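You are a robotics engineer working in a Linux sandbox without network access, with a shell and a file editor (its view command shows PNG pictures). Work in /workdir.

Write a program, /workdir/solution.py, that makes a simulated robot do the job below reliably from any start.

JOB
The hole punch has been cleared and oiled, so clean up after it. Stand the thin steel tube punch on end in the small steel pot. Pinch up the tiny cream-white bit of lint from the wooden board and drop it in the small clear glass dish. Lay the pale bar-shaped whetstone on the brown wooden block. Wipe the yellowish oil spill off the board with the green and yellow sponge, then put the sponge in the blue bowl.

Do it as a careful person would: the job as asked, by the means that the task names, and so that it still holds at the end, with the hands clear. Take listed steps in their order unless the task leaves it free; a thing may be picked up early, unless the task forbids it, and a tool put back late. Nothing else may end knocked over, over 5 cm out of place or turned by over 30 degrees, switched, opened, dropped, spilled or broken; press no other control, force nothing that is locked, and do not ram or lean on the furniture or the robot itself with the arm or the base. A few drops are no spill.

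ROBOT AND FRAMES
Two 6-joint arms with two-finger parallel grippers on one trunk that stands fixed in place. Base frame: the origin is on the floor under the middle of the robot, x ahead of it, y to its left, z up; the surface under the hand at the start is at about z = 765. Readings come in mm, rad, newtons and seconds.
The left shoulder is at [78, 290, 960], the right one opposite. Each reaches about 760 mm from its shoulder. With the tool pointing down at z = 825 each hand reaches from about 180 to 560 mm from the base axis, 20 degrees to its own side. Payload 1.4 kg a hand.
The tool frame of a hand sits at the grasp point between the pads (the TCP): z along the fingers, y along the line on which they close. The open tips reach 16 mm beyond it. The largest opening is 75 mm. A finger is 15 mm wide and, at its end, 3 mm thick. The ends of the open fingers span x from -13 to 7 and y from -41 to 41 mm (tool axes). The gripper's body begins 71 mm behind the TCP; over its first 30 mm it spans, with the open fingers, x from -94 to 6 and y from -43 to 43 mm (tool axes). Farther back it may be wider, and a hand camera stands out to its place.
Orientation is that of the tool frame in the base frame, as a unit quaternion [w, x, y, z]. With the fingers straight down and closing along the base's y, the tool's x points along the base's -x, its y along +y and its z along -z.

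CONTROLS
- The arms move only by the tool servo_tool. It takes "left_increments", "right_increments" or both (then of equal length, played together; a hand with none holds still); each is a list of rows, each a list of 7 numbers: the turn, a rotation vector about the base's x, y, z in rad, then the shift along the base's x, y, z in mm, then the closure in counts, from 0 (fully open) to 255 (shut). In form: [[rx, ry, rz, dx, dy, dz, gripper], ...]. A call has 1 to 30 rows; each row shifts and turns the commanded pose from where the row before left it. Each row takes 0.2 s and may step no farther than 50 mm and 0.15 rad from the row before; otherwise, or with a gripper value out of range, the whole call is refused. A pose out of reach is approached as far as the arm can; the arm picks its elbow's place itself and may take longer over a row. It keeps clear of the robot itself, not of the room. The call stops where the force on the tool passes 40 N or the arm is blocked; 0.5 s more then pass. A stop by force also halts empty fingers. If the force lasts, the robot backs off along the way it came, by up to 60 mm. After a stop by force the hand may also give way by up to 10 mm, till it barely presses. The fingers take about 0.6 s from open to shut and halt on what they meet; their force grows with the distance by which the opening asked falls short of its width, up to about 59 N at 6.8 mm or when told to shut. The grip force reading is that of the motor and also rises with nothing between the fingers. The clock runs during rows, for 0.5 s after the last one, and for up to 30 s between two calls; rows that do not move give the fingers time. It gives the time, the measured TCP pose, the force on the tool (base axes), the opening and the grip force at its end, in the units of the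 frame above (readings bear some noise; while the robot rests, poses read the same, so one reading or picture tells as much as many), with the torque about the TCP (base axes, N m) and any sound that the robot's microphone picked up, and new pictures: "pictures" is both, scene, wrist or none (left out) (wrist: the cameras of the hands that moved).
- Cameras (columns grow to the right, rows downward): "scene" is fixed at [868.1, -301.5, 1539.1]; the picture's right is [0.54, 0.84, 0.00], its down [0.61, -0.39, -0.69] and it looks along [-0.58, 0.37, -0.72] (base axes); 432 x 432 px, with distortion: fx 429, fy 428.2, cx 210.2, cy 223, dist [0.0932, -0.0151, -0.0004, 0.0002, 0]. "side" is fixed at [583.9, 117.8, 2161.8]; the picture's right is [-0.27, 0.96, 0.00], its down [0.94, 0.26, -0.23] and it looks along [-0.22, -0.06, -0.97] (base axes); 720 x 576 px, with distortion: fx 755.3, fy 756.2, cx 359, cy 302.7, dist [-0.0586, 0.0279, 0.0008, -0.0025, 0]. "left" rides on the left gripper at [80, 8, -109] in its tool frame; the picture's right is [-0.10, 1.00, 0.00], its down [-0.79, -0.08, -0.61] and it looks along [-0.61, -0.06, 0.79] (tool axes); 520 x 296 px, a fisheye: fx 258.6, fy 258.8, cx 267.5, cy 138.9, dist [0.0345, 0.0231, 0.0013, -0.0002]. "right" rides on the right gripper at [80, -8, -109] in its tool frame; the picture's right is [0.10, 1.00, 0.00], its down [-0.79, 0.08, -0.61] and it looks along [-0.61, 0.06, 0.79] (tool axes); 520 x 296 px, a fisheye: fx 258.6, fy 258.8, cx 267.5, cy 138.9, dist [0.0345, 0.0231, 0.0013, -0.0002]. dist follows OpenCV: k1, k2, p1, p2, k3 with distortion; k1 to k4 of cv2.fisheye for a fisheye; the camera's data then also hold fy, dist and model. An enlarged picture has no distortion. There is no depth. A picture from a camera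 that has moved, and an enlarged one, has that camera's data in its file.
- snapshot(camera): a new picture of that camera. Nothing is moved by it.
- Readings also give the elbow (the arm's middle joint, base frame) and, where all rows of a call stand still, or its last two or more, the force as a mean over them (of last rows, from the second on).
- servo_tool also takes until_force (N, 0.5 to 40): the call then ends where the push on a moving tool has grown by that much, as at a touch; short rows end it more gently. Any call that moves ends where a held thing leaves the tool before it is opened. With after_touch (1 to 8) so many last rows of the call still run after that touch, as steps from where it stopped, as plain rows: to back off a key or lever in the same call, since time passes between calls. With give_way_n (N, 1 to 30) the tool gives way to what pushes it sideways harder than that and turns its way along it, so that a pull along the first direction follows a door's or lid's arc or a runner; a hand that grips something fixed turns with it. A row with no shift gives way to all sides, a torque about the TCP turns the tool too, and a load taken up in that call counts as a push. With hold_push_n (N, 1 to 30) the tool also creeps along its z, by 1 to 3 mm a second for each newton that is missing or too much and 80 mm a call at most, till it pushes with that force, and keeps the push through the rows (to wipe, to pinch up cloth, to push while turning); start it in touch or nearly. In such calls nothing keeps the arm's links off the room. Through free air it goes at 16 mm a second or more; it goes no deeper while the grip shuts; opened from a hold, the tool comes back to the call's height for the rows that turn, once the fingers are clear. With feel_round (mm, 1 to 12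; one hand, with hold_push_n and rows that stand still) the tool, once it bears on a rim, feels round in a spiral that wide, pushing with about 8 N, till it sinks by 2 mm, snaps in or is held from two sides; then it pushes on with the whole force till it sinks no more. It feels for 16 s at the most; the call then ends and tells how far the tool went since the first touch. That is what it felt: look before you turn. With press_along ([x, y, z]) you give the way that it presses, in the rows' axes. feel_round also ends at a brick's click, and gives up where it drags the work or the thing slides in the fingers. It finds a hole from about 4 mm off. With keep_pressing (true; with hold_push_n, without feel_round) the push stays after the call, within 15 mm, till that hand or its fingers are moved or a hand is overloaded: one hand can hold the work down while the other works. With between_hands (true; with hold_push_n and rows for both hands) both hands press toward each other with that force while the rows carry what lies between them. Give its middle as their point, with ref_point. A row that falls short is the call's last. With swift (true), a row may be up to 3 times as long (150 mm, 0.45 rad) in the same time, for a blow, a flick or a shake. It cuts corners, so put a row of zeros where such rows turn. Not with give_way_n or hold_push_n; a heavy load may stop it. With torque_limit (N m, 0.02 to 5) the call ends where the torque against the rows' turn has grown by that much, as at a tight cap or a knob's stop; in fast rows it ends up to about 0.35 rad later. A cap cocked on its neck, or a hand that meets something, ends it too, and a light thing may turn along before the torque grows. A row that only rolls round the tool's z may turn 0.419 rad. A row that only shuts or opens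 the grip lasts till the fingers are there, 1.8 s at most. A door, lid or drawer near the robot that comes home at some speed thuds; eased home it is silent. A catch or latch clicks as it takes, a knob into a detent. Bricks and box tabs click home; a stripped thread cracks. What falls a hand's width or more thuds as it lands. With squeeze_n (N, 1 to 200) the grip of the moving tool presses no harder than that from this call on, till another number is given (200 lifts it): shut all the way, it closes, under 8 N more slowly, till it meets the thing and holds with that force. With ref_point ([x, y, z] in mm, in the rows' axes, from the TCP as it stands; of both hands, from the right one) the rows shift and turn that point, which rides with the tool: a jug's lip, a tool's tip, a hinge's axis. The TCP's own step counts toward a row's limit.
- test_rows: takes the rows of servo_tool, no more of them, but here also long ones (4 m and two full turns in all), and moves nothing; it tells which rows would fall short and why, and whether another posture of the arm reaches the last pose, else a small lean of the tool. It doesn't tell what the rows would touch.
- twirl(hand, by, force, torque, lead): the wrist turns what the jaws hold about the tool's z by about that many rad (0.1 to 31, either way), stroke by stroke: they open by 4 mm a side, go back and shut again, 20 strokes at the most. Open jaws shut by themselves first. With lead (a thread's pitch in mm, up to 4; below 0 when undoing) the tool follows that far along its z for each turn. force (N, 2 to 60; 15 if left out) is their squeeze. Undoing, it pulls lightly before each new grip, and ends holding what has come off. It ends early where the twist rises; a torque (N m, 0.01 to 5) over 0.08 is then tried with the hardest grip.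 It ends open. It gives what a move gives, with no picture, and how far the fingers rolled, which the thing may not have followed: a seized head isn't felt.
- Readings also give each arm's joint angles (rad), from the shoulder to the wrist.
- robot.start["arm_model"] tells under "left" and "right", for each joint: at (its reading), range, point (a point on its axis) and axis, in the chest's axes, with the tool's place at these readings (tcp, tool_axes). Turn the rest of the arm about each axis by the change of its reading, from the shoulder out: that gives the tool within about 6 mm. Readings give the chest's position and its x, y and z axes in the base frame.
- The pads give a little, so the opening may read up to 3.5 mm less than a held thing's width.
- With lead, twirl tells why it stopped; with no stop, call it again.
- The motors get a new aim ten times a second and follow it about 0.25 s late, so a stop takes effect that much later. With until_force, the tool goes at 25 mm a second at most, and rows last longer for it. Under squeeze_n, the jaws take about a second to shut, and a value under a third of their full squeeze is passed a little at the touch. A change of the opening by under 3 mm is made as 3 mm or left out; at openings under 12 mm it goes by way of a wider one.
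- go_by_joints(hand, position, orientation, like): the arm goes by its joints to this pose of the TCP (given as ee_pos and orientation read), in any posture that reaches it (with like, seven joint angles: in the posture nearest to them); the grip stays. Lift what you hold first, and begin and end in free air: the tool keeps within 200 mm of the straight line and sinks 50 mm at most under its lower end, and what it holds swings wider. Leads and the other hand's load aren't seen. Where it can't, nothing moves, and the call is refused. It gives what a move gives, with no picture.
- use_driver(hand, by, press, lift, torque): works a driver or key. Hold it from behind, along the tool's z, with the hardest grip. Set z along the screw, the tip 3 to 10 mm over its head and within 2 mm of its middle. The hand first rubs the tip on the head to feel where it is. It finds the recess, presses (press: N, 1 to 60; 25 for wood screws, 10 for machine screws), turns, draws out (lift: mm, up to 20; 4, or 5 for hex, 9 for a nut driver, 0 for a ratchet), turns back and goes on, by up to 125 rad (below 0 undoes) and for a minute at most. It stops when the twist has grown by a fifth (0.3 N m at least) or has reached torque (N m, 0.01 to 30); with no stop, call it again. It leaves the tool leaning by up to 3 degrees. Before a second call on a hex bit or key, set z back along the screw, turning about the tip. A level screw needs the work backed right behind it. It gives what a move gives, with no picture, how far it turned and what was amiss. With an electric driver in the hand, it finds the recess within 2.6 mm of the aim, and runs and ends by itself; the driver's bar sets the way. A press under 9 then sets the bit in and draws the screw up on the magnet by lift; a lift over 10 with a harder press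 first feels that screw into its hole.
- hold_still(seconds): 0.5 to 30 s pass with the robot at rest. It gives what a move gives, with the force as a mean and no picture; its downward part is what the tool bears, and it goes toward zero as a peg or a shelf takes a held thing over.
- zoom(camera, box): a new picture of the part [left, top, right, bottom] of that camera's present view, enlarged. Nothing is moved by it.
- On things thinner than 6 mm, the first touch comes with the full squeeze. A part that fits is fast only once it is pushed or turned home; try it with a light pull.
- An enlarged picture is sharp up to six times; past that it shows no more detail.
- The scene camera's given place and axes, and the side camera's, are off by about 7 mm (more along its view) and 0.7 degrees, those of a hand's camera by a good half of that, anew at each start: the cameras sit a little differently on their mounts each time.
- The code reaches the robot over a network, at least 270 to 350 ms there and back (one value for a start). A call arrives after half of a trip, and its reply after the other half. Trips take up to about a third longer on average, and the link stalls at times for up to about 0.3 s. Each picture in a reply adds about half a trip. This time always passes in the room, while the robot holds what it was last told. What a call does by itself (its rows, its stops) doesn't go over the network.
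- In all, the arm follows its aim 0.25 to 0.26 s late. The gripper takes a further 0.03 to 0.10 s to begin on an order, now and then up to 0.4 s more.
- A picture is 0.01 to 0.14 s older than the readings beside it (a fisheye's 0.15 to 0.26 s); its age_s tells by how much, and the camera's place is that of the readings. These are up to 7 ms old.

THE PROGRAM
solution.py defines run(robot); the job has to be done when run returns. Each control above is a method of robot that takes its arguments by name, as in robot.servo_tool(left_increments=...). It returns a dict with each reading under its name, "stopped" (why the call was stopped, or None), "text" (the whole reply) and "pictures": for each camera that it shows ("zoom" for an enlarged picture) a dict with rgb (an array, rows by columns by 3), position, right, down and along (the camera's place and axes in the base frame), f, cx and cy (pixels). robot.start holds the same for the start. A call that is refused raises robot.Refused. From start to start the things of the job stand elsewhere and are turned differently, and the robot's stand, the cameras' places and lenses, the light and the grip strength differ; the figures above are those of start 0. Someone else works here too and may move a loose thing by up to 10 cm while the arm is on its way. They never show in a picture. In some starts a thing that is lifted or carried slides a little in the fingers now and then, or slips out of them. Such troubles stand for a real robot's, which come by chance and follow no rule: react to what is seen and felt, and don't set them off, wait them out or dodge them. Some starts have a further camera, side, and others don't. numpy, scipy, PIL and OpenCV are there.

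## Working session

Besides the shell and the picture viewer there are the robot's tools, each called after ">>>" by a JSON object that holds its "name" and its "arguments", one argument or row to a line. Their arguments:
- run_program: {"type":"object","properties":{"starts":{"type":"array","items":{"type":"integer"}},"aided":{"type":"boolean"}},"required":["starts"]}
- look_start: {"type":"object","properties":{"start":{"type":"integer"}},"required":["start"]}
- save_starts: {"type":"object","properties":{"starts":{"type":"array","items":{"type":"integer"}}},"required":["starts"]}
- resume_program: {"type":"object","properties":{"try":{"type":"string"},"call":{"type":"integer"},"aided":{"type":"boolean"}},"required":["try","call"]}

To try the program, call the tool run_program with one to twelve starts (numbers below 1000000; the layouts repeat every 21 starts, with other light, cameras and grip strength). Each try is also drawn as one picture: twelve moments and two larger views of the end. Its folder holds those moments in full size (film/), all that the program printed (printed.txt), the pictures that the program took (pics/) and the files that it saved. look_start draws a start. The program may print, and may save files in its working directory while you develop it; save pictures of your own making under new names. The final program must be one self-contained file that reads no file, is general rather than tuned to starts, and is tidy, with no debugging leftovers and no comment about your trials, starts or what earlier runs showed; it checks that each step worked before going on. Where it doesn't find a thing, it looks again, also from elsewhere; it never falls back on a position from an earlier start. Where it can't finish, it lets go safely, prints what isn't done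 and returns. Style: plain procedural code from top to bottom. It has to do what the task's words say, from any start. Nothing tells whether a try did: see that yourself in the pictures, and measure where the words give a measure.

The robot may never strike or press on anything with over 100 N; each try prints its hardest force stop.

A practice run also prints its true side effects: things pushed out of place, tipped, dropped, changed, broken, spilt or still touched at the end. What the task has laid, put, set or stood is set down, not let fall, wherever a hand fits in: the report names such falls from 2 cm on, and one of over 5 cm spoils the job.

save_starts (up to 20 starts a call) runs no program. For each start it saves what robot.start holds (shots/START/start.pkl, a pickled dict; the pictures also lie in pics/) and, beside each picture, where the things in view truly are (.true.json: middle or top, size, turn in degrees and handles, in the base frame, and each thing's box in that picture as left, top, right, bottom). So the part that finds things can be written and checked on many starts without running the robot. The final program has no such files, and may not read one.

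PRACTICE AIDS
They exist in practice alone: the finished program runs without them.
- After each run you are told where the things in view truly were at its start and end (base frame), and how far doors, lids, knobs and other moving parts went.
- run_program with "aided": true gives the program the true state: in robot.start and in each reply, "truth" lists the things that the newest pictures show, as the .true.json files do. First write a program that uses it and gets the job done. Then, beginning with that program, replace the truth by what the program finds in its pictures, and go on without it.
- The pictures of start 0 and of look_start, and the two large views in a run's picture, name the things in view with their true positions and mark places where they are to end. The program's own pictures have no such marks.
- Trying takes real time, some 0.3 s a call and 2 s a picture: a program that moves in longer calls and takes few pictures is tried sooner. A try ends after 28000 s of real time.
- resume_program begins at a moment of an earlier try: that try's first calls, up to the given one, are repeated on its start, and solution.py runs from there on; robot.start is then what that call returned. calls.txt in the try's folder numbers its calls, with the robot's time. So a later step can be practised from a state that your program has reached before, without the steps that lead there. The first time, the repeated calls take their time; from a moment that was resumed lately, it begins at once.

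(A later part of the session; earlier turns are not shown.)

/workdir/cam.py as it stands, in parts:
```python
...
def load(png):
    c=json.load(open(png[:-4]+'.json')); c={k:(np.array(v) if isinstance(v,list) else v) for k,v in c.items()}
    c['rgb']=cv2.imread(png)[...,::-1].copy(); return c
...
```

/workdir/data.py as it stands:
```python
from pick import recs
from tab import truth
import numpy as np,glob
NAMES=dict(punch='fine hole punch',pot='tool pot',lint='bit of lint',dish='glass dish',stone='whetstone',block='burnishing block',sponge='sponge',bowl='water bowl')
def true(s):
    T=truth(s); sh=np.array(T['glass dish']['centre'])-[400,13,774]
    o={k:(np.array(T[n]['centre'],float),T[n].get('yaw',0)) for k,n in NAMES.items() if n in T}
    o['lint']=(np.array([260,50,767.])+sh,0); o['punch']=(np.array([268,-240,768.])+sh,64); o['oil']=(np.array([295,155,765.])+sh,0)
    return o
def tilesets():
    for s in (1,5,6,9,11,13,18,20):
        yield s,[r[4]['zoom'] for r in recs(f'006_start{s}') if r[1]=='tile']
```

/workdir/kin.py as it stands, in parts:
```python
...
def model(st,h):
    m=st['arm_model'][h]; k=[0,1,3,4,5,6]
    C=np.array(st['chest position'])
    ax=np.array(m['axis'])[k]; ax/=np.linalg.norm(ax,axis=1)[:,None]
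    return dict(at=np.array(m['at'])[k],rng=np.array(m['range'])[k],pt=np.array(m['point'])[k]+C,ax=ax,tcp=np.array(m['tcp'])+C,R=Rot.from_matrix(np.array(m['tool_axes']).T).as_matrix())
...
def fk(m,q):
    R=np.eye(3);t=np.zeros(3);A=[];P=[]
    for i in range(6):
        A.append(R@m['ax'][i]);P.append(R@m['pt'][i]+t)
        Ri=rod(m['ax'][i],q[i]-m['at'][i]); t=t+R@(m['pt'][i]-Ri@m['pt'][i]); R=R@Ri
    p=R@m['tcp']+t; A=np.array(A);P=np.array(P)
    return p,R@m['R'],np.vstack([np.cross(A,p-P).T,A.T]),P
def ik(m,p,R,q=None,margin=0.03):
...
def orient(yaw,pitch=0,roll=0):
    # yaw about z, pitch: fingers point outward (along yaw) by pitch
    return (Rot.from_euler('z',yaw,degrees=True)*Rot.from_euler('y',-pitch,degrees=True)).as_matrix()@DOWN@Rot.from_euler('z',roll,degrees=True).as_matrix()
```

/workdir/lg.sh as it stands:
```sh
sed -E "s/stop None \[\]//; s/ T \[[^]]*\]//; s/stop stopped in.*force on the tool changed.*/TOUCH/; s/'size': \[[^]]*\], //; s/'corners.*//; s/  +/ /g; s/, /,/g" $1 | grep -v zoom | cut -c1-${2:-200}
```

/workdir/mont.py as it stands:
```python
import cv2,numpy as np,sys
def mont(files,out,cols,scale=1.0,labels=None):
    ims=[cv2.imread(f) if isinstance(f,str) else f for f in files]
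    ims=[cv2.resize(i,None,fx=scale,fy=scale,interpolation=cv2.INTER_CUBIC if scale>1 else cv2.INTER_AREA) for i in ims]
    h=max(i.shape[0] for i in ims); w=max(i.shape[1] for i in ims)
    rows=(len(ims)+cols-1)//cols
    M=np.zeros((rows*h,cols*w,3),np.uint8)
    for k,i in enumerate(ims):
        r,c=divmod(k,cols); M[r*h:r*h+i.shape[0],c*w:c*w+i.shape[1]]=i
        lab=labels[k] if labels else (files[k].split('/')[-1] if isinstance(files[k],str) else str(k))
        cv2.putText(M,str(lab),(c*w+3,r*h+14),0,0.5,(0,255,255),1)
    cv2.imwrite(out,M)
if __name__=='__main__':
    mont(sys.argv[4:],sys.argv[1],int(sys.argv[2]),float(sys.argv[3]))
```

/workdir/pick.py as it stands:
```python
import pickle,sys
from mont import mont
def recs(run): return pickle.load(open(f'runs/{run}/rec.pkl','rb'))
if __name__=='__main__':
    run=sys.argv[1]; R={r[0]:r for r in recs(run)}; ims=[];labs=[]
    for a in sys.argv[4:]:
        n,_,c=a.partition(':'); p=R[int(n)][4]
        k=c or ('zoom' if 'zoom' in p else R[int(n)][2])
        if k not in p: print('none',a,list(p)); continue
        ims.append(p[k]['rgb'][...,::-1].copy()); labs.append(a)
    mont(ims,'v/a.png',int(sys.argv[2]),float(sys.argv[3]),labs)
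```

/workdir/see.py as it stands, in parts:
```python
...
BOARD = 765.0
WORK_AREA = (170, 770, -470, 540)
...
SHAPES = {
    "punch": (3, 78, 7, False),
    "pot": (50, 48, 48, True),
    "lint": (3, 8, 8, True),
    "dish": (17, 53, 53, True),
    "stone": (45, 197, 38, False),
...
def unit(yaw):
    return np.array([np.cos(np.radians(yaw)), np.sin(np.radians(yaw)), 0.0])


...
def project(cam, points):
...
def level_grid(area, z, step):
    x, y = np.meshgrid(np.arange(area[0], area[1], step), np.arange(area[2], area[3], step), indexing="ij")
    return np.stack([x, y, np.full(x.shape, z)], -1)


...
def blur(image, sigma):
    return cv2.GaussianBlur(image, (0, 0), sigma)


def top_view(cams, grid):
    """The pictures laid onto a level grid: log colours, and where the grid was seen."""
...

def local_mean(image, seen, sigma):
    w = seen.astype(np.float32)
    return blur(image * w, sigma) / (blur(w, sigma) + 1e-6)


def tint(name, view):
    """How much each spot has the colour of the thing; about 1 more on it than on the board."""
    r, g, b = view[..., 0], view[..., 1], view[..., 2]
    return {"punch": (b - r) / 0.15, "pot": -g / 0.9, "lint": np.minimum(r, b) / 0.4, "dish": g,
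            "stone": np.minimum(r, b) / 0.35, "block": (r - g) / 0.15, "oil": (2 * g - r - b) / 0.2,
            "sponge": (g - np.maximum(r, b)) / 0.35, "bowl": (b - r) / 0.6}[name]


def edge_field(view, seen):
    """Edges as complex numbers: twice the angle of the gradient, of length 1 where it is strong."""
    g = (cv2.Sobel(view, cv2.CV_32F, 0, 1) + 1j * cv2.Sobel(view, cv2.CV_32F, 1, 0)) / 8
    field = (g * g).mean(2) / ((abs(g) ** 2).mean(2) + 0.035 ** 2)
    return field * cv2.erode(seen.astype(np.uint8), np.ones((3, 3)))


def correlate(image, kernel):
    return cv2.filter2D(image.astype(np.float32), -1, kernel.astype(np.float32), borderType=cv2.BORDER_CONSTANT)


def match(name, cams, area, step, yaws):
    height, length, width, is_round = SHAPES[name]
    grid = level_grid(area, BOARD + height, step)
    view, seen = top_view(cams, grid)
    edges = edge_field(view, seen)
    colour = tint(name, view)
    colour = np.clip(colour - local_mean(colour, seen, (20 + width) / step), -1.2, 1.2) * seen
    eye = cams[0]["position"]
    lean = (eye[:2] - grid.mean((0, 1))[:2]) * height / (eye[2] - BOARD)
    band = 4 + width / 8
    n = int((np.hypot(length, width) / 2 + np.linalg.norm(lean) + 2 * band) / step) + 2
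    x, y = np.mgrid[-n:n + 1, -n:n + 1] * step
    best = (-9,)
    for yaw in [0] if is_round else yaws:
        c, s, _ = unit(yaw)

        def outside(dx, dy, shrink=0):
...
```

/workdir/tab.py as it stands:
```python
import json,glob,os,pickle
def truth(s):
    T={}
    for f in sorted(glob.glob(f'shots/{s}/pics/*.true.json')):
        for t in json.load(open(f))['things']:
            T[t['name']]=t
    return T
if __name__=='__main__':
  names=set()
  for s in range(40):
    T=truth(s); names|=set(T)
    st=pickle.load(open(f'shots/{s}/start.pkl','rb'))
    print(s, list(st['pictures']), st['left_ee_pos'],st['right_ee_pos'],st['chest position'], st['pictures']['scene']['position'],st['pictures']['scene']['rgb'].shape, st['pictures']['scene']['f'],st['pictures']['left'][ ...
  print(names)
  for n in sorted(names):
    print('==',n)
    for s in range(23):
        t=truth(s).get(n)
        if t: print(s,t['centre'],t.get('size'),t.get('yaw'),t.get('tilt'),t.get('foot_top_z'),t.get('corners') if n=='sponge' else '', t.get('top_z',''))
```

```bash
cd /workdir; python - <<'E'
s=open('see.py').read()
s=s[:s.index('def local_mean')]
s+='''def local_mean(image, seen, sigma):
    w = seen.astype(np.float32)
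    return blur(image * w, sigma) / (blur(w, sigma) + 1e-6)


def background(view, seen, size):
    """The running median of each colour over `size` pixels."""
    filled = np.where(seen[..., None], view, np.median(view[seen], 0))
    return cv2.medianBlur((filled * 45).round().astype(np.uint8), min(int(size) | 1, 151)).astype(np.float32) / 45


def tint(name, view):
    """How much each spot has the colour of the thing: about 1 on it and 0 on the board."""
    r, g, b = view[..., 0], view[..., 1], view[..., 2]
    return {"punch": (b - r) / 0.15, "pot": -g / 0.9, "lint": np.minimum(r, b) / 0.4, "dish": g,
            "stone": np.minimum(r, b) / 0.35, "block": (r - g) / 0.15, "oil": (2 * g - r - b) / 0.15,
            "sponge": (g - np.maximum(r, b)) / 0.35, "bowl": (b - r) / 0.6}[name]


def edge_field(view, seen, faint):
    """Edges as complex numbers: twice the angle of the gradient, of length 1 where it is strong."""
    g = (cv2.Sobel(view, cv2.CV_32F, 0, 1) + 1j * cv2.Sobel(view, cv2.CV_32F, 1, 0)) / 8
    field = (g * g).mean(2) / ((abs(g) ** 2).mean(2) + faint ** 2)
    return field * cv2.erode(seen.astype(np.uint8), np.ones((3, 3)))


def correlate(image, kernel):
    """The weighted mean of the image under the kernel, at every place."""
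    return cv2.filter2D(image.astype(np.float32), -1, (kernel / abs(kernel).sum()).astype(np.float32),
                        borderType=cv2.BORDER_CONSTANT)


def corners(thing):
    """Points round the top and the foot of a thing."""
    height, length, width, is_round = SHAPES[thing["name"]]
    if is_round:
        rim = np.array([unit(a) * width / 2 for a in range(0, 360, 20)])
    else:
        rim = np.array([unit(thing["yaw"]) * u * length / 2 + unit(thing["yaw"] + 90) * v * width / 2
                        for u in (-1, 1) for v in (-1, 1)])
    return np.vstack([thing["top"] + rim, thing["top"] + rim - [0, 0, height]])


def hide(cam, bodies, margin):
    """The camera with the convex bodies, grown by margin (mm), left out of its view."""
    clear = cam.get("clear", np.ones(cam["rgb"].shape[:2], np.uint8)).copy()
    grow = margin * np.vstack([np.eye(3), -np.eye(3)])
    for body in bodies:
        points = (np.asarray(body)[:, None] + grow).reshape(-1, 3)
        points = points[(points - cam["position"]) @ cam["along"] > 5]
        if len(points):
            cv2.fillConvexPoly(clear, cv2.convexHull(project(cam, points).clip(-9999, 9999).astype(np.int32)), 0)
    return dict(cam, clear=clear)


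def match(name, cams, area, step, yaws):
    height, length, width, is_round = SHAPES[name]
    grid = level_grid(area, BOARD + height, step)
    view, seen = top_view(cams, grid)
    edges = edge_field(view, seen, 0.02 if name == "dish" else 0.035)
    view = (view - background(view, seen, (30 + 3 * width + length / 2) / step)) * seen[..., None]
    colour = tint(name, view).clip(-0.3, 1.3)
    clutter = np.where(seen, abs(view).max(2).clip(0, 0.6), 0.15)
    eye = cams[0]["position"]
    lean = (eye[:2] - grid.mean((0, 1))[:2]) * height / (eye[2] - BOARD)
    band = 4 + width / 8
    n = int((np.hypot(length, width) / 2 + np.linalg.norm(lean) + 3 * band) / step) + 2
    x, y = np.mgrid[-n:n + 1, -n:n + 1] * step
    best = (-9,)
    for yaw in [0] if is_round else yaws:
        c, s, _ = unit(yaw)

        def outside(dx, dy, shrink=0):
            u, v = c * (x - dx) + s * (y - dy), c * (y - dy) - s * (x - dx)
            return shrink + (np.hypot(u, v) - width / 2 if is_round else np.maximum(abs(u) - length / 2, abs(v) - width / 2))

        top = outside(0, 0)
        body = np.min([outside(*(lean * t), 20 * t * (name == "bowl")) for t in np.linspace(0, 1, 9)], 0)
        normal = np.gradient(top, step, axis=0) + 1j * np.gradient(top, step, axis=1)
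        kernel = normal ** 2 * np.exp(-(top / max(0.8 * step, 0.02 * width + 0.8)) ** 2 / 2)
        outline = (correlate(edges.real, kernel.real) + correlate(edges.imag, kernel.imag)) * 0.64
        if name == "dish":
            spoke = (x - 0.55 * lean[0]) + 1j * (y - 0.55 * lean[1])
            star = np.exp(8j * np.angle(spoke)) * (abs(spoke) > 4) * (abs(spoke) < 16)
            fine = colour - blur(colour, 2 / step)
            contrast = 2 * np.hypot(correlate(fine, star.real), correlate(fine, star.imag)) / (correlate(abs(fine), abs(star)) + 0.02)
        else:
            ring = (body > band / 3) & (body < 4 * band / 3)
            side = c * y - s * x > 0
            parts = [ring & side, ring & ~side]
            if is_round:
                parts = [p & q for p in parts for q in (x > 0, x <= 0)]
            sides = np.array([correlate(colour, p * 1.0) for p in parts])
            contrast = correlate(colour, (top < 0) * 1.0) - (sides.max(0) + sides.mean(0)) / 2
        busy = correlate(clutter, ((body > band * 0.7) & (body < 2.5 * band)) * 1.0)
        yield yaw, grid, outline, contrast, busy
'''
s=s.replace('''        outline = (correlate(edges.real, kernel.real) + correlate(edges.imag, kernel.imag)) * 0.64''','''        outline = sum(correlate(e, k) * abs(k).sum() for e, k in ((edges.real, kernel.real), (edges.imag, kernel.imag))) / abs(kernel).sum()''')
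open('see.py','w').write(s)
E
cat > d4.py <<'E'
from see import *
from data import *
import sys,time
np.set_printoptions(suppress=True,linewidth=200,precision=2)
OUT={}
for s,T in tilesets():
  for name in 'bowl sponge block stone pot dish oil punch lint'.split():
    p,yw=true(s)[name]; step=1.25 if name in('punch','lint','dish') else 2 if name in('pot','oil') else 4
    t=time.time(); R=list(match(name,T,WORK_AREA,step,range(0,180,6 if name in('punch','stone') else 12)))
    G=R[0][1]; O=np.array([r[2] for r in R]); C=np.array([r[3] for r in R]); B=np.array([r[4] for r in R])
    S=np.sqrt(O.clip(0)*C.clip(0)) if name!='oil' else C
    if name in('punch','lint','dish'): S=S-1.5*(B-.05)
    near=np.linalg.norm(G[...,:2]-p[:2],axis=-1)<35+SHAPES[name][1]/3
    out=f'{name} {s:2d}'
    for m in(~near,near):
        i=np.unravel_index((S*m).argmax(),S.shape); out+=f' | {S[i]:.2f} o{O[i]:.2f} c{C[i]:.2f} b{B[i]:.2f} at {(G[i[1:]]-p)[:2].round()} {R[i[0]][0]}'
    OUT.setdefault(name,[]).append(out)
    T=[hide(c,[corners(dict(name=name,top=G[i[1:]],yaw=R[i[0]][0]))],7) for c in T]
for n in sys.argv[1:]: print('\n'.join(OUT[n]))
E
python d4.py block stone pot dish oil punch lint
```

```text
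block  1 | 0.41 o0.42 c0.41 b0.32 at [-296.  -44.] 96 | 0.88 o0.69 c1.12 b0.09 at [ 8. 24.] 84
block  5 | 0.35 o0.61 c0.20 b0.17 at [-104.  181.] 0 | 0.53 o0.65 c0.43 b0.14 at [ 4. -7.] 108
block  6 | 0.41 o0.45 c0.38 b0.21 at [-313. -232.] 96 | 0.83 o0.61 c1.12 b0.07 at [ -5. -16.] 84
block  9 | 0.41 o0.37 c0.45 b0.23 at [-263.  -59.] 0 | 0.88 o0.66 c1.17 b0.13 at [-3.  9.] 36
block 11 | 0.41 o0.42 c0.41 b0.31 at [-274. -193.] 84 | 0.86 o0.67 c1.11 b0.11 at [ -6. -13.] 168
block 13 | 0.44 o0.39 c0.48 b0.40 at [-239.  -31.] 84 | 0.96 o0.74 c1.24 b0.15 at [1. 1.] 72
block 18 | 0.41 o0.42 c0.41 b0.30 at [-286. -171.] 96 | 0.73 o0.60 c0.90 b0.14 at [10.  5.] 168
block 20 | 0.26 o0.47 c0.15 b0.34 at [-271.  -84.] 0 | 0.89 o0.68 c1.17 b0.11 at [-3.  8.] 12
stone  1 | 0.59 o0.49 c0.71 b0.27 at [-223. -390.] 90 | 0.69 o0.79 c0.60 b0.24 at [ 9. 26.] 0
stone  5 | 0.55 o0.38 c0.80 b0.30 at [-249. -254.] 90 | 0.44 o0.58 c0.34 b0.17 at [  3. -14.] 0
stone  6 | 0.65 o0.50 c0.83 b0.23 at [-257. -454.] 90 | 0.63 o0.69 c0.57 b0.27 at [ -9. -10.] 0
stone  9 | 0.57 o0.45 c0.72 b0.21 at [-373.    2.] 60 | 0.61 o0.73 c0.51 b0.07 at [-5. 10.] 0
stone 11 | 0.69 o0.56 c0.84 b0.29 at [-233. -454.] 90 | 0.64 o0.71 c0.58 b0.26 at [ -1. -18.] 0
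stone 13 | 0.62 o0.41 c0.93 b0.46 at [-217. -198.] 90 | 0.66 o0.71 c0.62 b0.21 at [ 3. -2.] 0
stone 18 | 0.65 o0.50 c0.84 b0.29 at [-245. -444.] 90 | 0.54 o0.61 c0.48 b0.22 at [7. 0.] 0
stone 20 | 0.50 o0.43 c0.58 b0.22 at [-43. 270.] 6 | 0.74 o0.77 c0.70 b0.30 at [-7.  6.] 0
pot  1 | 0.46 o0.27 c0.80 b0.17 at [-234. -298.] 0 | 0.76 o0.77 c0.76 b0.27 at [ 8. 20.] 0
pot  5 | 0.70 o0.55 c0.89 b0.18 at [ 11. -74.] 0 | 0.99 o0.91 c1.07 b0.12 at [ 5. -8.] 0
pot  6 | 0.43 o0.31 c0.59 b0.19 at [-215.   98.] 0 | 0.71 o0.88 c0.57 b0.26 at [-11. -18.] 0
pot  9 | 0.33 o0.24 c0.47 b0.26 at [-303.  728.] 0 | 0.77 o0.74 c0.80 b0.22 at [1. 2.] 0
pot 11 | 0.39 o0.43 c0.36 b0.15 at [ 22. -60.] 0 | 0.78 o0.87 c0.70 b0.22 at [-8. -6.] 0
pot 13 | 0.39 o0.26 c0.59 b0.22 at [-255.  633.] 0 | 1.01 o0.90 c1.14 b0.15 at [-5. -1.] 0
pot 18 | 0.38 o0.27 c0.55 b0.26 at [-177.  591.] 0 | 0.78 o0.88 c0.69 b0.21 at [7. 1.] 0
pot 20 | 0.42 o0.26 c0.67 b0.23 at [-301.  513.] 0 | 0.76 o0.74 c0.78 b0.28 at [-1.  1.] 0
dish  1 | 0.24 o0.22 c0.59 b0.13 at [ 119. -217.] 0 | 0.69 o0.50 c1.01 b0.06 at [10. 23.] 0
dish  5 | 0.30 o0.19 c0.71 b0.09 at [-201.  304.] 0 | 0.56 o0.58 c0.57 b0.06 at [ 6. -9.] 0
dish  6 | 0.23 o0.11 c0.50 b0.06 at [251. -34.] 0 | 0.66 o0.50 c0.95 b0.07 at [-10. -14.] 0
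dish  9 | 0.25 o0.24 c0.37 b0.08 at [-71. 216.] 0 | 0.49 o0.48 c0.59 b0.08 at [-2.  4.] 0
dish 11 | 0.21 o0.14 c0.53 b0.09 at [ 151. -269.] 0 | 0.54 o0.61 c0.58 b0.09 at [ -2. -13.] 0
dish 13 | 0.18 o0.19 c0.38 b0.11 at [212.  17.] 0 | 0.56 o0.56 c0.68 b0.08 at [1. 2.] 0
dish 18 | 0.25 o0.12 c0.44 b0.04 at [259. -19.] 0 | 0.69 o0.53 c0.94 b0.06 at [8. 3.] 0
dish 20 | 0.19 o0.27 c0.37 b0.13 at [ 118. -246.] 0 | 0.70 o0.47 c1.10 b0.06 at [-4.  6.] 0
oil  1 | 0.38 o0.11 c0.38 b0.28 at [ -69. -367.] 0 | 0.91 o0.26 c0.91 b0.09 at [ 9. 17.] 0
oil  5 | 0.31 o-0.02 c0.31 b0.27 at [303. 229.] 0 | 1.01 o0.26 c1.01 b0.06 at [  7. -17.] 0
oil  6 | 0.43 o0.13 c0.43 b0.26 at [ -97. -411.] 0 | 0.89 o0.17 c0.89 b0.06 at [-15. -17.] 0
oil  9 | 0.32 o-0.03 c0.32 b0.16 at [ 327. -431.] 0 | 0.90 o0.14 c0.90 b0.07 at [ 1. -7.] 0
oil 11 | 0.42 o0.07 c0.42 b0.34 at [ -83. -393.] 0 | 0.89 o0.27 c0.89 b0.10 at [  1. -23.] 0
oil 13 | 0.53 o0.14 c0.53 b0.45 at [ -81. -387.] 0 | 0.98 o0.24 c0.98 b0.08 at [ 5. -5.] 0
oil 18 | 0.38 o0.13 c0.38 b0.28 at [ -73. -387.] 0 | 0.84 o0.25 c0.84 b0.07 at [ 9. -3.] 0
oil 20 | 0.30 o0.14 c0.30 b0.28 at [ -83. -391.] 0 | 0.88 o0.25 c0.88 b0.07 at [-9. -1.] 0
punch  1 | 0.52 o0.70 c0.95 b0.24 at [ 106. -175.] 48 | 0.64 o0.59 c0.84 b0.09 at [ 8. 19.] 66
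punch  5 | 0.39 o0.42 c0.81 b0.18 at [-63. -96.] 90 | 0.54 o0.67 c0.59 b0.11 at [  4. -12.] 66
punch  6 | 0.47 o0.44 c0.52 b0.05 at [-32. -52.] 60 | 0.72 o0.71 c0.85 b0.08 at [-19. -29.] 66
punch  9 | 0.51 o0.59 c0.54 b0.08 at [ -69. -142.] 90 | 0.62 o0.57 c0.76 b0.07 at [-2.  0.] 66
punch 11 | 0.42 o0.59 c0.86 b0.24 at [346. 622.] 6 | 0.61 o0.63 c0.81 b0.12 at [-7. -8.] 60
punch 13 | 0.36 o0.49 c0.73 b0.21 at [281. 642.] 6 | 0.77 o0.69 c0.99 b0.09 at [-9. -1.] 60
punch 18 | 0.44 o0.52 c0.88 b0.21 at [333. 655.] 6 | 0.63 o0.69 c0.70 b0.09 at [ 4. -2.] 66
punch 20 | 0.39 o0.50 c0.77 b0.20 at [271. 656.] 6 | 0.62 o0.61 c0.82 b0.11 at [-7. -5.] 66
lint  1 | 0.32 o0.52 c0.70 b0.24 at [ 199. -384.] 0 | 0.84 o0.68 c1.03 b0.05 at [ 9. 25.] 0
lint  5 | 0.32 o0.41 c0.34 b0.09 at [  2. 336.] 0 | 0.72 o0.65 c0.78 b0.05 at [  6. -10.] 0
lint  6 | 0.34 o0.26 c0.94 b0.15 at [506.  49.] 0 | 0.81 o0.60 c1.07 b0.05 at [-19. -14.] 0
lint  9 | 0.61 o0.64 c0.52 b0.03 at [-114. -118.] 0 | 0.91 o0.76 c1.05 b0.04 at [-2.  1.] 0
lint 11 | 0.36 o0.30 c0.40 b0.04 at [ 126. -531.] 0 | 0.77 o0.60 c0.97 b0.05 at [  1. -12.] 0
lint 13 | 0.34 o0.32 c0.89 b0.18 at [ 182. -439.] 0 | 0.74 o0.56 c0.98 b0.05 at [0. 5.] 0
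lint 18 | 0.32 o0.36 c0.57 b0.14 at [ -72. -234.] 0 | 0.61 o0.62 c0.58 b0.05 at [6. 4.] 0
lint 20 | 0.23 o0.42 c0.94 b0.32 at [ 190. -402.] 0 | 0.80 o0.60 c1.06 b0.05 at [-8.  5.] 0
```

```bash
cd /workdir; python - <<'E'
import pickle,numpy as np
from kin import *
np.set_printoptions(suppress=True,linewidth=200,precision=3)
st=pickle.load(open('shots/0/start.pkl','rb')); m=model(st,'left'); print(m['rng'].T, m['at'])
for el in(.33,.5,.8):
    q=np.array([0,1.2,el,1.3,1.57,0]); p,R,J,P=fk(m,q); a=P[2]-P[1]; b=P[3]-P[2]
    print(el,np.degrees(np.arccos(a@b/np.linalg.norm(a)/np.linalg.norm(b))),np.linalg.norm(a),np.linalg.norm(b),np.linalg.norm(a+b))
print((P-p)@R); print(P)
print({k:(v if k!='rgb' else 0) for k,v in st['pictures']['left'].items()})
E
bash lg.sh runs/005_start3/log.txt 175 | sed -n '/stone/,$p' | head -32; grep -n "stone" e2.py | head -30
```

```text
[[-2.583 -1.536  0.035 -1.536  0.035 -2.059]
 [ 3.019  2.059  3.054  1.536  3.107  2.059]] [0.501 0.209 1.463 1.466 1.577 0.5  ]
0.33 5.120239613520461 263.9837873809677 252.1825727523613 515.6514451040925
0.5 14.860509764188883 263.9837873809677 252.1825727523612 511.8343936223672
0.8 32.04924007914936 263.9837873809677 252.18257275236138 496.12046527237493
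[[ 449.312    0.037  -71.295]
 [ 436.051   -0.008 -114.831]
 [ 208.133   -0.115 -248.026]
 [ -43.932   -0.157 -240.337]
 [ -83.467   -0.063 -166.303]
 [ -44.001   -0.079 -131.036]]
[[  60.     300.     919.1  ]
 [  79.96   299.994  960.   ]
 [ 326.03   300.009 1055.589]
 [ 573.729  299.963 1008.249]
 [ 601.095  299.99   928.907]
 [ 556.561  299.942  900.304]]
{'position': array([ 220.5,  152.5, 1122.7]), 'right': array([0.1  , 0.995, 0.007]), 'down': array([ 0.782, -0.083,  0.617]), 'along': array([ 0.615, -0.057, -0.787]), 'f': 258.6, 'cx': 267.5, 'cy': 138.9, 'fy': 258.8, 'dist': array([ 0.035,  0.023,  0.001, -0.   ]), 'model': 'fisheye', 'age_s': 0.211, 'rgb': 0}
 TRUE {'name': 'whetstone','centre': [521.0,189.0,818.0],'yaw': 0.0,'tilt': 7,'foot_top_z': [784.0,853.0]}
40 ->[597.4 -45.3 860.9] l t 75.3 p [604.3,-33.6,864.6] ypr [-30.3 39.1 -1.9] F [-11.2,8.1,-5.1] w 32.5 g 53.3 stop None ['left hand out of reach,approached as far as the arm 
 TRUE {'name': 'whetstone','centre': [597.0,-25.0,832.0],'yaw': -32.0,'tilt': 2,'foot_top_z': [807.0,858.0]}
41 ->[597.4 -45.3 845.9] l t 76.7 p [594.7,-42.9,838.9] ypr [-33. 36.8 -0.7] F [-1.5,1.6,-3.4] w 32.5 g 53.0 
 TRUE {'name': 'whetstone','centre': [593.0,-37.0,824.0],'yaw': -34.0,'tilt': 1,'foot_top_z': [800.0,849.0]}
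42 touch l t 79.3 p [598.2,-45.7,827.4] ypr [-32.7 37.5 -0.8] F [-9.1,5.4,-0.9] w 32.5 g 53.3 TOUCH
 TRUE {'name': 'whetstone','centre': [596.0,-40.0,810.0],'yaw': -34.0,'tilt': 0,'foot_top_z': [787.0,832.0]}
43 grip l t 81.5 p [598.6,-46.3,826.1] ypr [-32.7 37.4 -0.8] F [0.7,-0.7,-0.5] w 75.0 g 0.0 
44 ->[569.2 -27.3 881.1] l t 83.1 p [570.8,-28.6,881.1] ypr [-32.7 37.7 -0.9] F [13.2,-8.1,1.4] w 75.0 g 0.1 
 TRUE {'name': 'whetstone','centre': [596.0,-40.0,809.0],'yaw': -34.0,'tilt': 0,'foot_top_z': [787.0,832.0]}
 TRUE {'name': 'burnishing block','centre': [598.0,-47.0,776.0],'yaw': -161.0,'tilt': 0,'foot_top_z': [765.0,787.0]}
45 ->[366. 390. 900.] l t 86.5 p [367.0,391.0,899.8] ypr [-1.3 10.4 0.3] F [6.5,1.8,0.5] w 75.0 g 0.2 
46 ->[368. 390. 830.] l t 88.1 p [368.1,391.4,833.6] ypr [-1.2 10.6 0.2] F [0.4,0.1,1.9] w 75.0 g 0.1 
47 ->[368. 390. 830.] l t 89.2 p [365.0,389.8,828.1] ypr [-1.2 9.3 -0.2] F [-2.5,-0.8,-0.2] w 75.0 g 0.1 
48 ->[368. 390. 790.] l t 90.6 p [371.8,390.6,792.8] ypr [-1.5 10.2 0.1] F [-0.6,0.1,2.1] w 75.0 g 0.1 
49 grip l t 95.1 p [372.2,390.8,792.3] ypr [-1.5 10.3 0.1] F [1.2,0.1,2.8] w 41.5 g 7.4 
50 up l t 96.9 p [365.9,388.8,834.5] ypr [-1.4 9.1 -0.4] F [-1.6,0.0,-3.1] w 38.1 g 6.6 
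 TRUE {'name': 'sponge','centre': [359.0,387.0,819.0],
51 ->[357. 275. 820.] l t 99.0 p [359.5,273.9,822.1] ypr [-0.1 10. -0.1] F [1.8,0.2,-1.1] w 37.8 g 6.8 
52 touch l t 102.1 p [361.2,274.4,797.0] ypr [ 0.1 10.9 -0.4] F [4.9,-1.3,-0.3] w 38.1 g 7.4 TOUCH
53 wipe l t 106.6 p [362.8,155.8,787.3] ypr [-0.7 11.8 4.7] F [-2.0,6.0,7.4] w 38.1 g 8.2 
 TRUE {'name': 'sponge','centre': [359.0,168.0,781.0],
55 up l t 108.9 p [356.9,139.0,823.3] ypr [-0.5 10.3 1.2] F [1.9,0.6,-1.9] w 38.1 g 7.5 
56 ->[446. 365. 890.] l t 111.6 p [447.5,362.3,896.1] ypr [ 8.1 15.6 -1. ] F [2.4,0.2,-0.1] w 37.8 g 7.3 
58 ->[548. 365. 865.] l t 114.0 p [548.3,365.2,865.3] ypr [ 7.3 15.5 -0.6] F [-10.3,-0.9,-2.4] w 37.8 g 7.6 
59 ->[548. 365. 865.] l t 115.1 p [547.6,365.4,865.5] ypr [ 7.8 15. 0.2] F [-10.5,-1.5,-1.3] w 37.8 g 7.4 
60 touch l t 116.6 p [546.5,365.6,862.8] ypr [ 8. 14.4 0.2] F [-5.7,-1.0,-1.0] w 37.8 g 7.7 TOUCH
 TRUE {'name': 'sponge','centre': [541.0,364.0,847.0],
 TRUE {'name': 'water bowl','centre': [546.0,365.0,793.0],'yaw': -111.0,'tilt': 0,'foot_top_z': [765.0,821.0]}
61 grip l t 119.2 p [546.5,366.1,863.0] ypr [ 8. 14.4 0.2] F [-0.2,0.1,0.3] w 68.8 g 0.0 
62 up l t 121.0 p [550.0,365.0,959.2] ypr [ 7.9 15.5 0.4] F [-9.7,-1.4,-3.2] w 68.8 g 0.0 
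 TRUE {'name': 'sponge','centre': [546.0,365.0,801.0],
52:    h='left'; st=C('whetstone'); B=C('burnishing block')
62:    r=up(robot,h,70,pictures='both'); tr(r,'whetstone')
65:    r=go(robot,h,t+[0,0,15],R,n=1,step=20,pictures='both'); tr(r,'whetstone')
66:    r=go(robot,h,t,R,n=1,pictures='both'); tr(r,'whetstone')
67:    r=down(robot,h,50,8,pictures='both'); tr(r,'whetstone')
69:    r=move(robot,h,pos(h)-35*vec(a)+[0,0,55],pictures='both'); tr(r,'whetstone','burnishing block')
```

```bash
cd /workdir; for s in 2 3; do bash lg.sh runs/005_start$s/log.txt 150 | grep -B6 -A2 -m1 "TRUE {'name': 'whetstone'"; done; sed -n 50,70p e2.py; grep -n "^def up\|^def go\|^def down\|^def grip" -A3 e2.py | head -30
```

```text
34 ->[584.5 81. 877.5] l t 63.5 p [581.1,76.6,882.3] ypr [-1.2 45. 0.1] F [-7.9,4.0,1.2] w 75.0 g 0.1 
35 ->[584.5 81. 837.5] l t 64.9 p [588.7,79.5,844.4] ypr [ 0.5 46.2 -0.8] F [-5.2,1.2,1.4] w 75.0 g 0.1 
36 ->[584.5 81. 802.5] l t 66.3 p [585.7,80.5,802.0] ypr [-0.1 45. 0.1] F [0.4,-0.4,1.6] w 75.0 g 0.0 
37 ->[584.5 81. 802.5] l t 67.3 p [584.1,81.8,799.7] ypr [-0.3 44.8 0.4] F [0.9,-1.0,1.6] w 75.0 g 0.1 
39 grip l t 70.0 p [584.1,82.6,799.4] ypr [ 0.6 44.8 0.2] F [0.1,0.2,1.3] w 32.3 g 57.8 
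40 up l t 71.7 p [558.5,94.8,818.0] ypr [-2.4 37.4 4.3] F [-2.7,0.6,-7.9] w 32.2 g 57.2 
 TRUE {'name': 'whetstone','centre': [571.0,93.0,801.0],'yaw': -1.0,'tilt': 8,'foot_top_z': [765.0,837.0]}
41 ->[ 613. -125.3 864.5] l t 75.2 p [620.2,-64.6,902.8] ypr [-21.3 54.9 -5.4] F [0.5,0.3,-0.4] w 0.0 g 40.9 stop stopped in row 9 (left hand): the he
 TRUE {'name': 'whetstone','centre': [602.0,-23.0,788.0],'yaw': -22.0,'tilt': 0,'foot_top_z': [765.0,810.0]}
33 ->[547.9 180. 873.9] l t 62.9 p [547.0,174.9,879.9] ypr [-1.4 38.5 -0.1] F [-6.3,1.3,-1.2] w 75.0 g 0.0 
34 ->[547.9 180. 833.9] l t 64.4 p [552.0,180.7,837.5] ypr [ 0.4 38.6 -0.1] F [-0.8,0.1,1.9] w 75.0 g 0.2 
35 ->[547.9 180. 798.9] l t 65.9 p [548.8,179.3,797.0] ypr [ 0.2 38.3 0. ] F [1.5,-0.1,1.9] w 75.0 g 0.0 
36 ->[547.9 180. 798.9] l t 67.0 p [547.8,180.2,796.4] ypr [ 0.3 37.9 -0.2] F [-1.2,-0.3,0.1] w 75.0 g 0.1 
38 grip l t 69.8 p [547.8,179.3,796.3] ypr [ 0.8 37.9 -0.5] F [0.1,0.0,1.0] w 32.5 g 52.6 
39 up l t 71.5 p [521.1,186.6,829.3] ypr [-0.7 30.8 2. ] F [4.8,-0.9,-10.4] w 32.5 g 53.5 
 TRUE {'name': 'whetstone','centre': [521.0,189.0,818.0],'yaw': 0.0,'tilt': 7,'foot_top_z': [784.0,853.0]}
40 ->[597.4 -45.3 860.9] l t 75.3 p [604.3,-33.6,864.6] ypr [-30.3 39.1 -1.9] F [-11.2,8.1,-5.1] w 32.5 g 53.3 stop None ['left hand out of reach,appr
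 TRUE {'name': 'whetstone','centre': [597.0,-25.0,832.0],'yaw': -32.0,'tilt': 2,'foot_top_z': [807.0,858.0]}
    r=zoom_at(robot,'scene',pot+[0,0,30],60); tr(r,'fine hole punch','tool pot')
    up(robot,h,60); park(robot,h)
    h='left'; st=C('whetstone'); B=C('burnishing block')
    for p,R in (([300,250,920],orient(0,5)),([330,120,900],orient(-60,10)),([400,200,900],orient(40,0)),([420,100,900],orient(-25,25))):
        move(robot,h,p,R,step=45,pictures='wrist')
    pit=45 if two else 38
    R=orient(0,pit); g=np.array([st[0]-(15 if two else 0),st[1],795.])-R@[0,0,5]
    go(robot,h,g-off[h]+[0,0,75],R,n=1,g=0,pictures='wrist')
    go(robot,h,g-off[h]+[0,0,35],R,n=1,g=0,pictures='wrist')
    go(robot,h,g-off[h],R,pictures='wrist')
    r=zoom_at(robot,'scene',st+[-60,0,20],130)
    grip(robot,h,255,4)
    r=up(robot,h,70,pictures='both'); tr(r,'whetstone')
    a=az(h,B); R=orient(a,pit+(8 if two else 0))
    t=np.array([*(B[:2]-(20 if two else 0)*vec(a)[:2]),g[2]+22+25])-R@[0,0,5]*[1,1,0]-off[h]
    r=go(robot,h,t+[0,0,15],R,n=1,step=20,pictures='both'); tr(r,'whetstone')
    r=go(robot,h,t,R,n=1,pictures='both'); tr(r,'whetstone')
    r=down(robot,h,50,8,pictures='both'); tr(r,'whetstone')
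    grip(robot,h,0,4)
    r=move(robot,h,pos(h)-35*vec(a)+[0,0,55],pictures='both'); tr(r,'whetstone','burnishing block')
    sp=T['sponge']; c=np.array(sp['corners']); e=[c[1]-c[0],c[2]-c[1]]; e=max(e,key=lambda v:np.hypot(v[0],v[1])); ya=(np.degrees(np.arctan2(e[1],e[0]))+90)%180-90
1:def go(robot,h,p,R=None,n=2,**k):
2-    pic=k.pop('pictures','none')
3-    for i in range(n):
4-        r=move(robot,h,p,R,pictures=pic if i==n-1 else 'none',**k)
--
7:def down(robot,h,d,f,**k):
8-    n=int(np.ceil(d/4)); return call(robot,h,[[0,0,0,0,0,-d/n,S['g'][h]]]*n,'touch',until_force=f,**k)
9:def grip(robot,h,g,n=3,**k): return call(robot,h,[[0]*6+[g]]*n,'grip',**k)
10:def up(robot,h,d,**k): return call(robot,h,[[0,0,0,0,0,d/4,S['g'][h]]]*4,'up',**k)
11-def vec(a): return np.array([np.cos(np.radians(a)),np.sin(np.radians(a)),0])
12-def az(h,p): return np.degrees(np.arctan2(p[1]-(300 if h=='left' else -300),p[0]-60))
13-def park(robot,h):
```

```bash
cd /workdir; python - <<'E'
import pickle,numpy as np
from kin import *
from pick import recs
np.set_printoptions(suppress=True,linewidth=200,precision=3)
for run,n,s in(('005_start2',40,2),('005_start3',39,3)):
    R={r[0]:r[3] for r in recs(run)}; m=model(pickle.load(open(f'shots/{s}/start.pkl','rb')),'left')
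    Q=lambda k:np.array(R[k]['left_joint angles'])[[0,1,3,4,5,6]]
    p,Rm,J,_=fk(m,Q(n-1)); qc,_=ik(m,p+[0,0,70],Rm,Q(n-1)); J=fk(m,Q(n))[2]
    tau=J[2]/1000*6.5
    print('lag',qc-Q(n),'moved',Q(n)-Q(n-1),'tau',tau,'K',tau/(qc-Q(n)))
# friction lag without load: lag change vs. direction
for s in (1,5,6,9,11,13,20):
    R=[r for r in recs(f'006_start{s}') if r[1].split()[0] in('lint','lint2','dish')]
    m=model(pickle.load(open(f'shots/{s}/start.pkl','rb')),'left')
    Q=[np.array(r[3]['left_joint angles'])[[0,1,3,4,5,6]] for r in R]
    t=np.array([float(v) for v in R[1][1].split('[')[1].strip(']').split()])
    q,_=ik(m,t,orient(-35,0),Q[1]); print(s,'moved',Q[1]-Q[0],'err',Q[1]-q)
E
```

```text
lag [-0.    -0.058 -0.045 -0.034  0.008  0.002] moved [ 0.    -0.06  -0.044  0.24  -0.008 -0.002] tau [-0.    -3.369 -2.122 -0.625  0.209 -0.017] K [ 0.    58.565 47.552 18.418 26.201 -8.802]
lag [-0.    -0.044 -0.036 -0.046 -0.    -0.   ] moved [ 0.    -0.088 -0.058  0.272  0.     0.   ] tau [-0.    -2.955 -1.976 -0.526  0.102 -0.008] K [     0.        66.633     55.582     11.391 -32092.162   1058.434]
1 moved [ 0.011  0.156  0.117 -0.263 -0.003 -0.002] err [-0.002 -0.003 -0.008  0.005 -0.005 -0.005]
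5 moved [ 0.009  0.151  0.091 -0.231 -0.002 -0.002] err [-0.002 -0.    -0.018  0.01   0.    -0.002]
6 moved [ 0.     0.164  0.117 -0.286 -0.011 -0.005] err [ 0.002 -0.001 -0.014  0.005 -0.004  0.006]
9 moved [ 0.007  0.098  0.146 -0.24  -0.002  0.001] err [-0.003 -0.002 -0.008  0.003  0.    -0.003]
11 moved [ 0.004  0.127  0.135 -0.261 -0.004 -0.007] err [ 0.002 -0.005 -0.008  0.004 -0.002 -0.002]
13 moved [ 0.012  0.132  0.11  -0.242  0.     0.004] err [ 0.002  0.005 -0.022  0.01   0.     0.001]
20 moved [ 0.009  0.163  0.096 -0.243  0.     0.002] err [-0.     0.004 -0.024  0.018  0.    -0.001]
```

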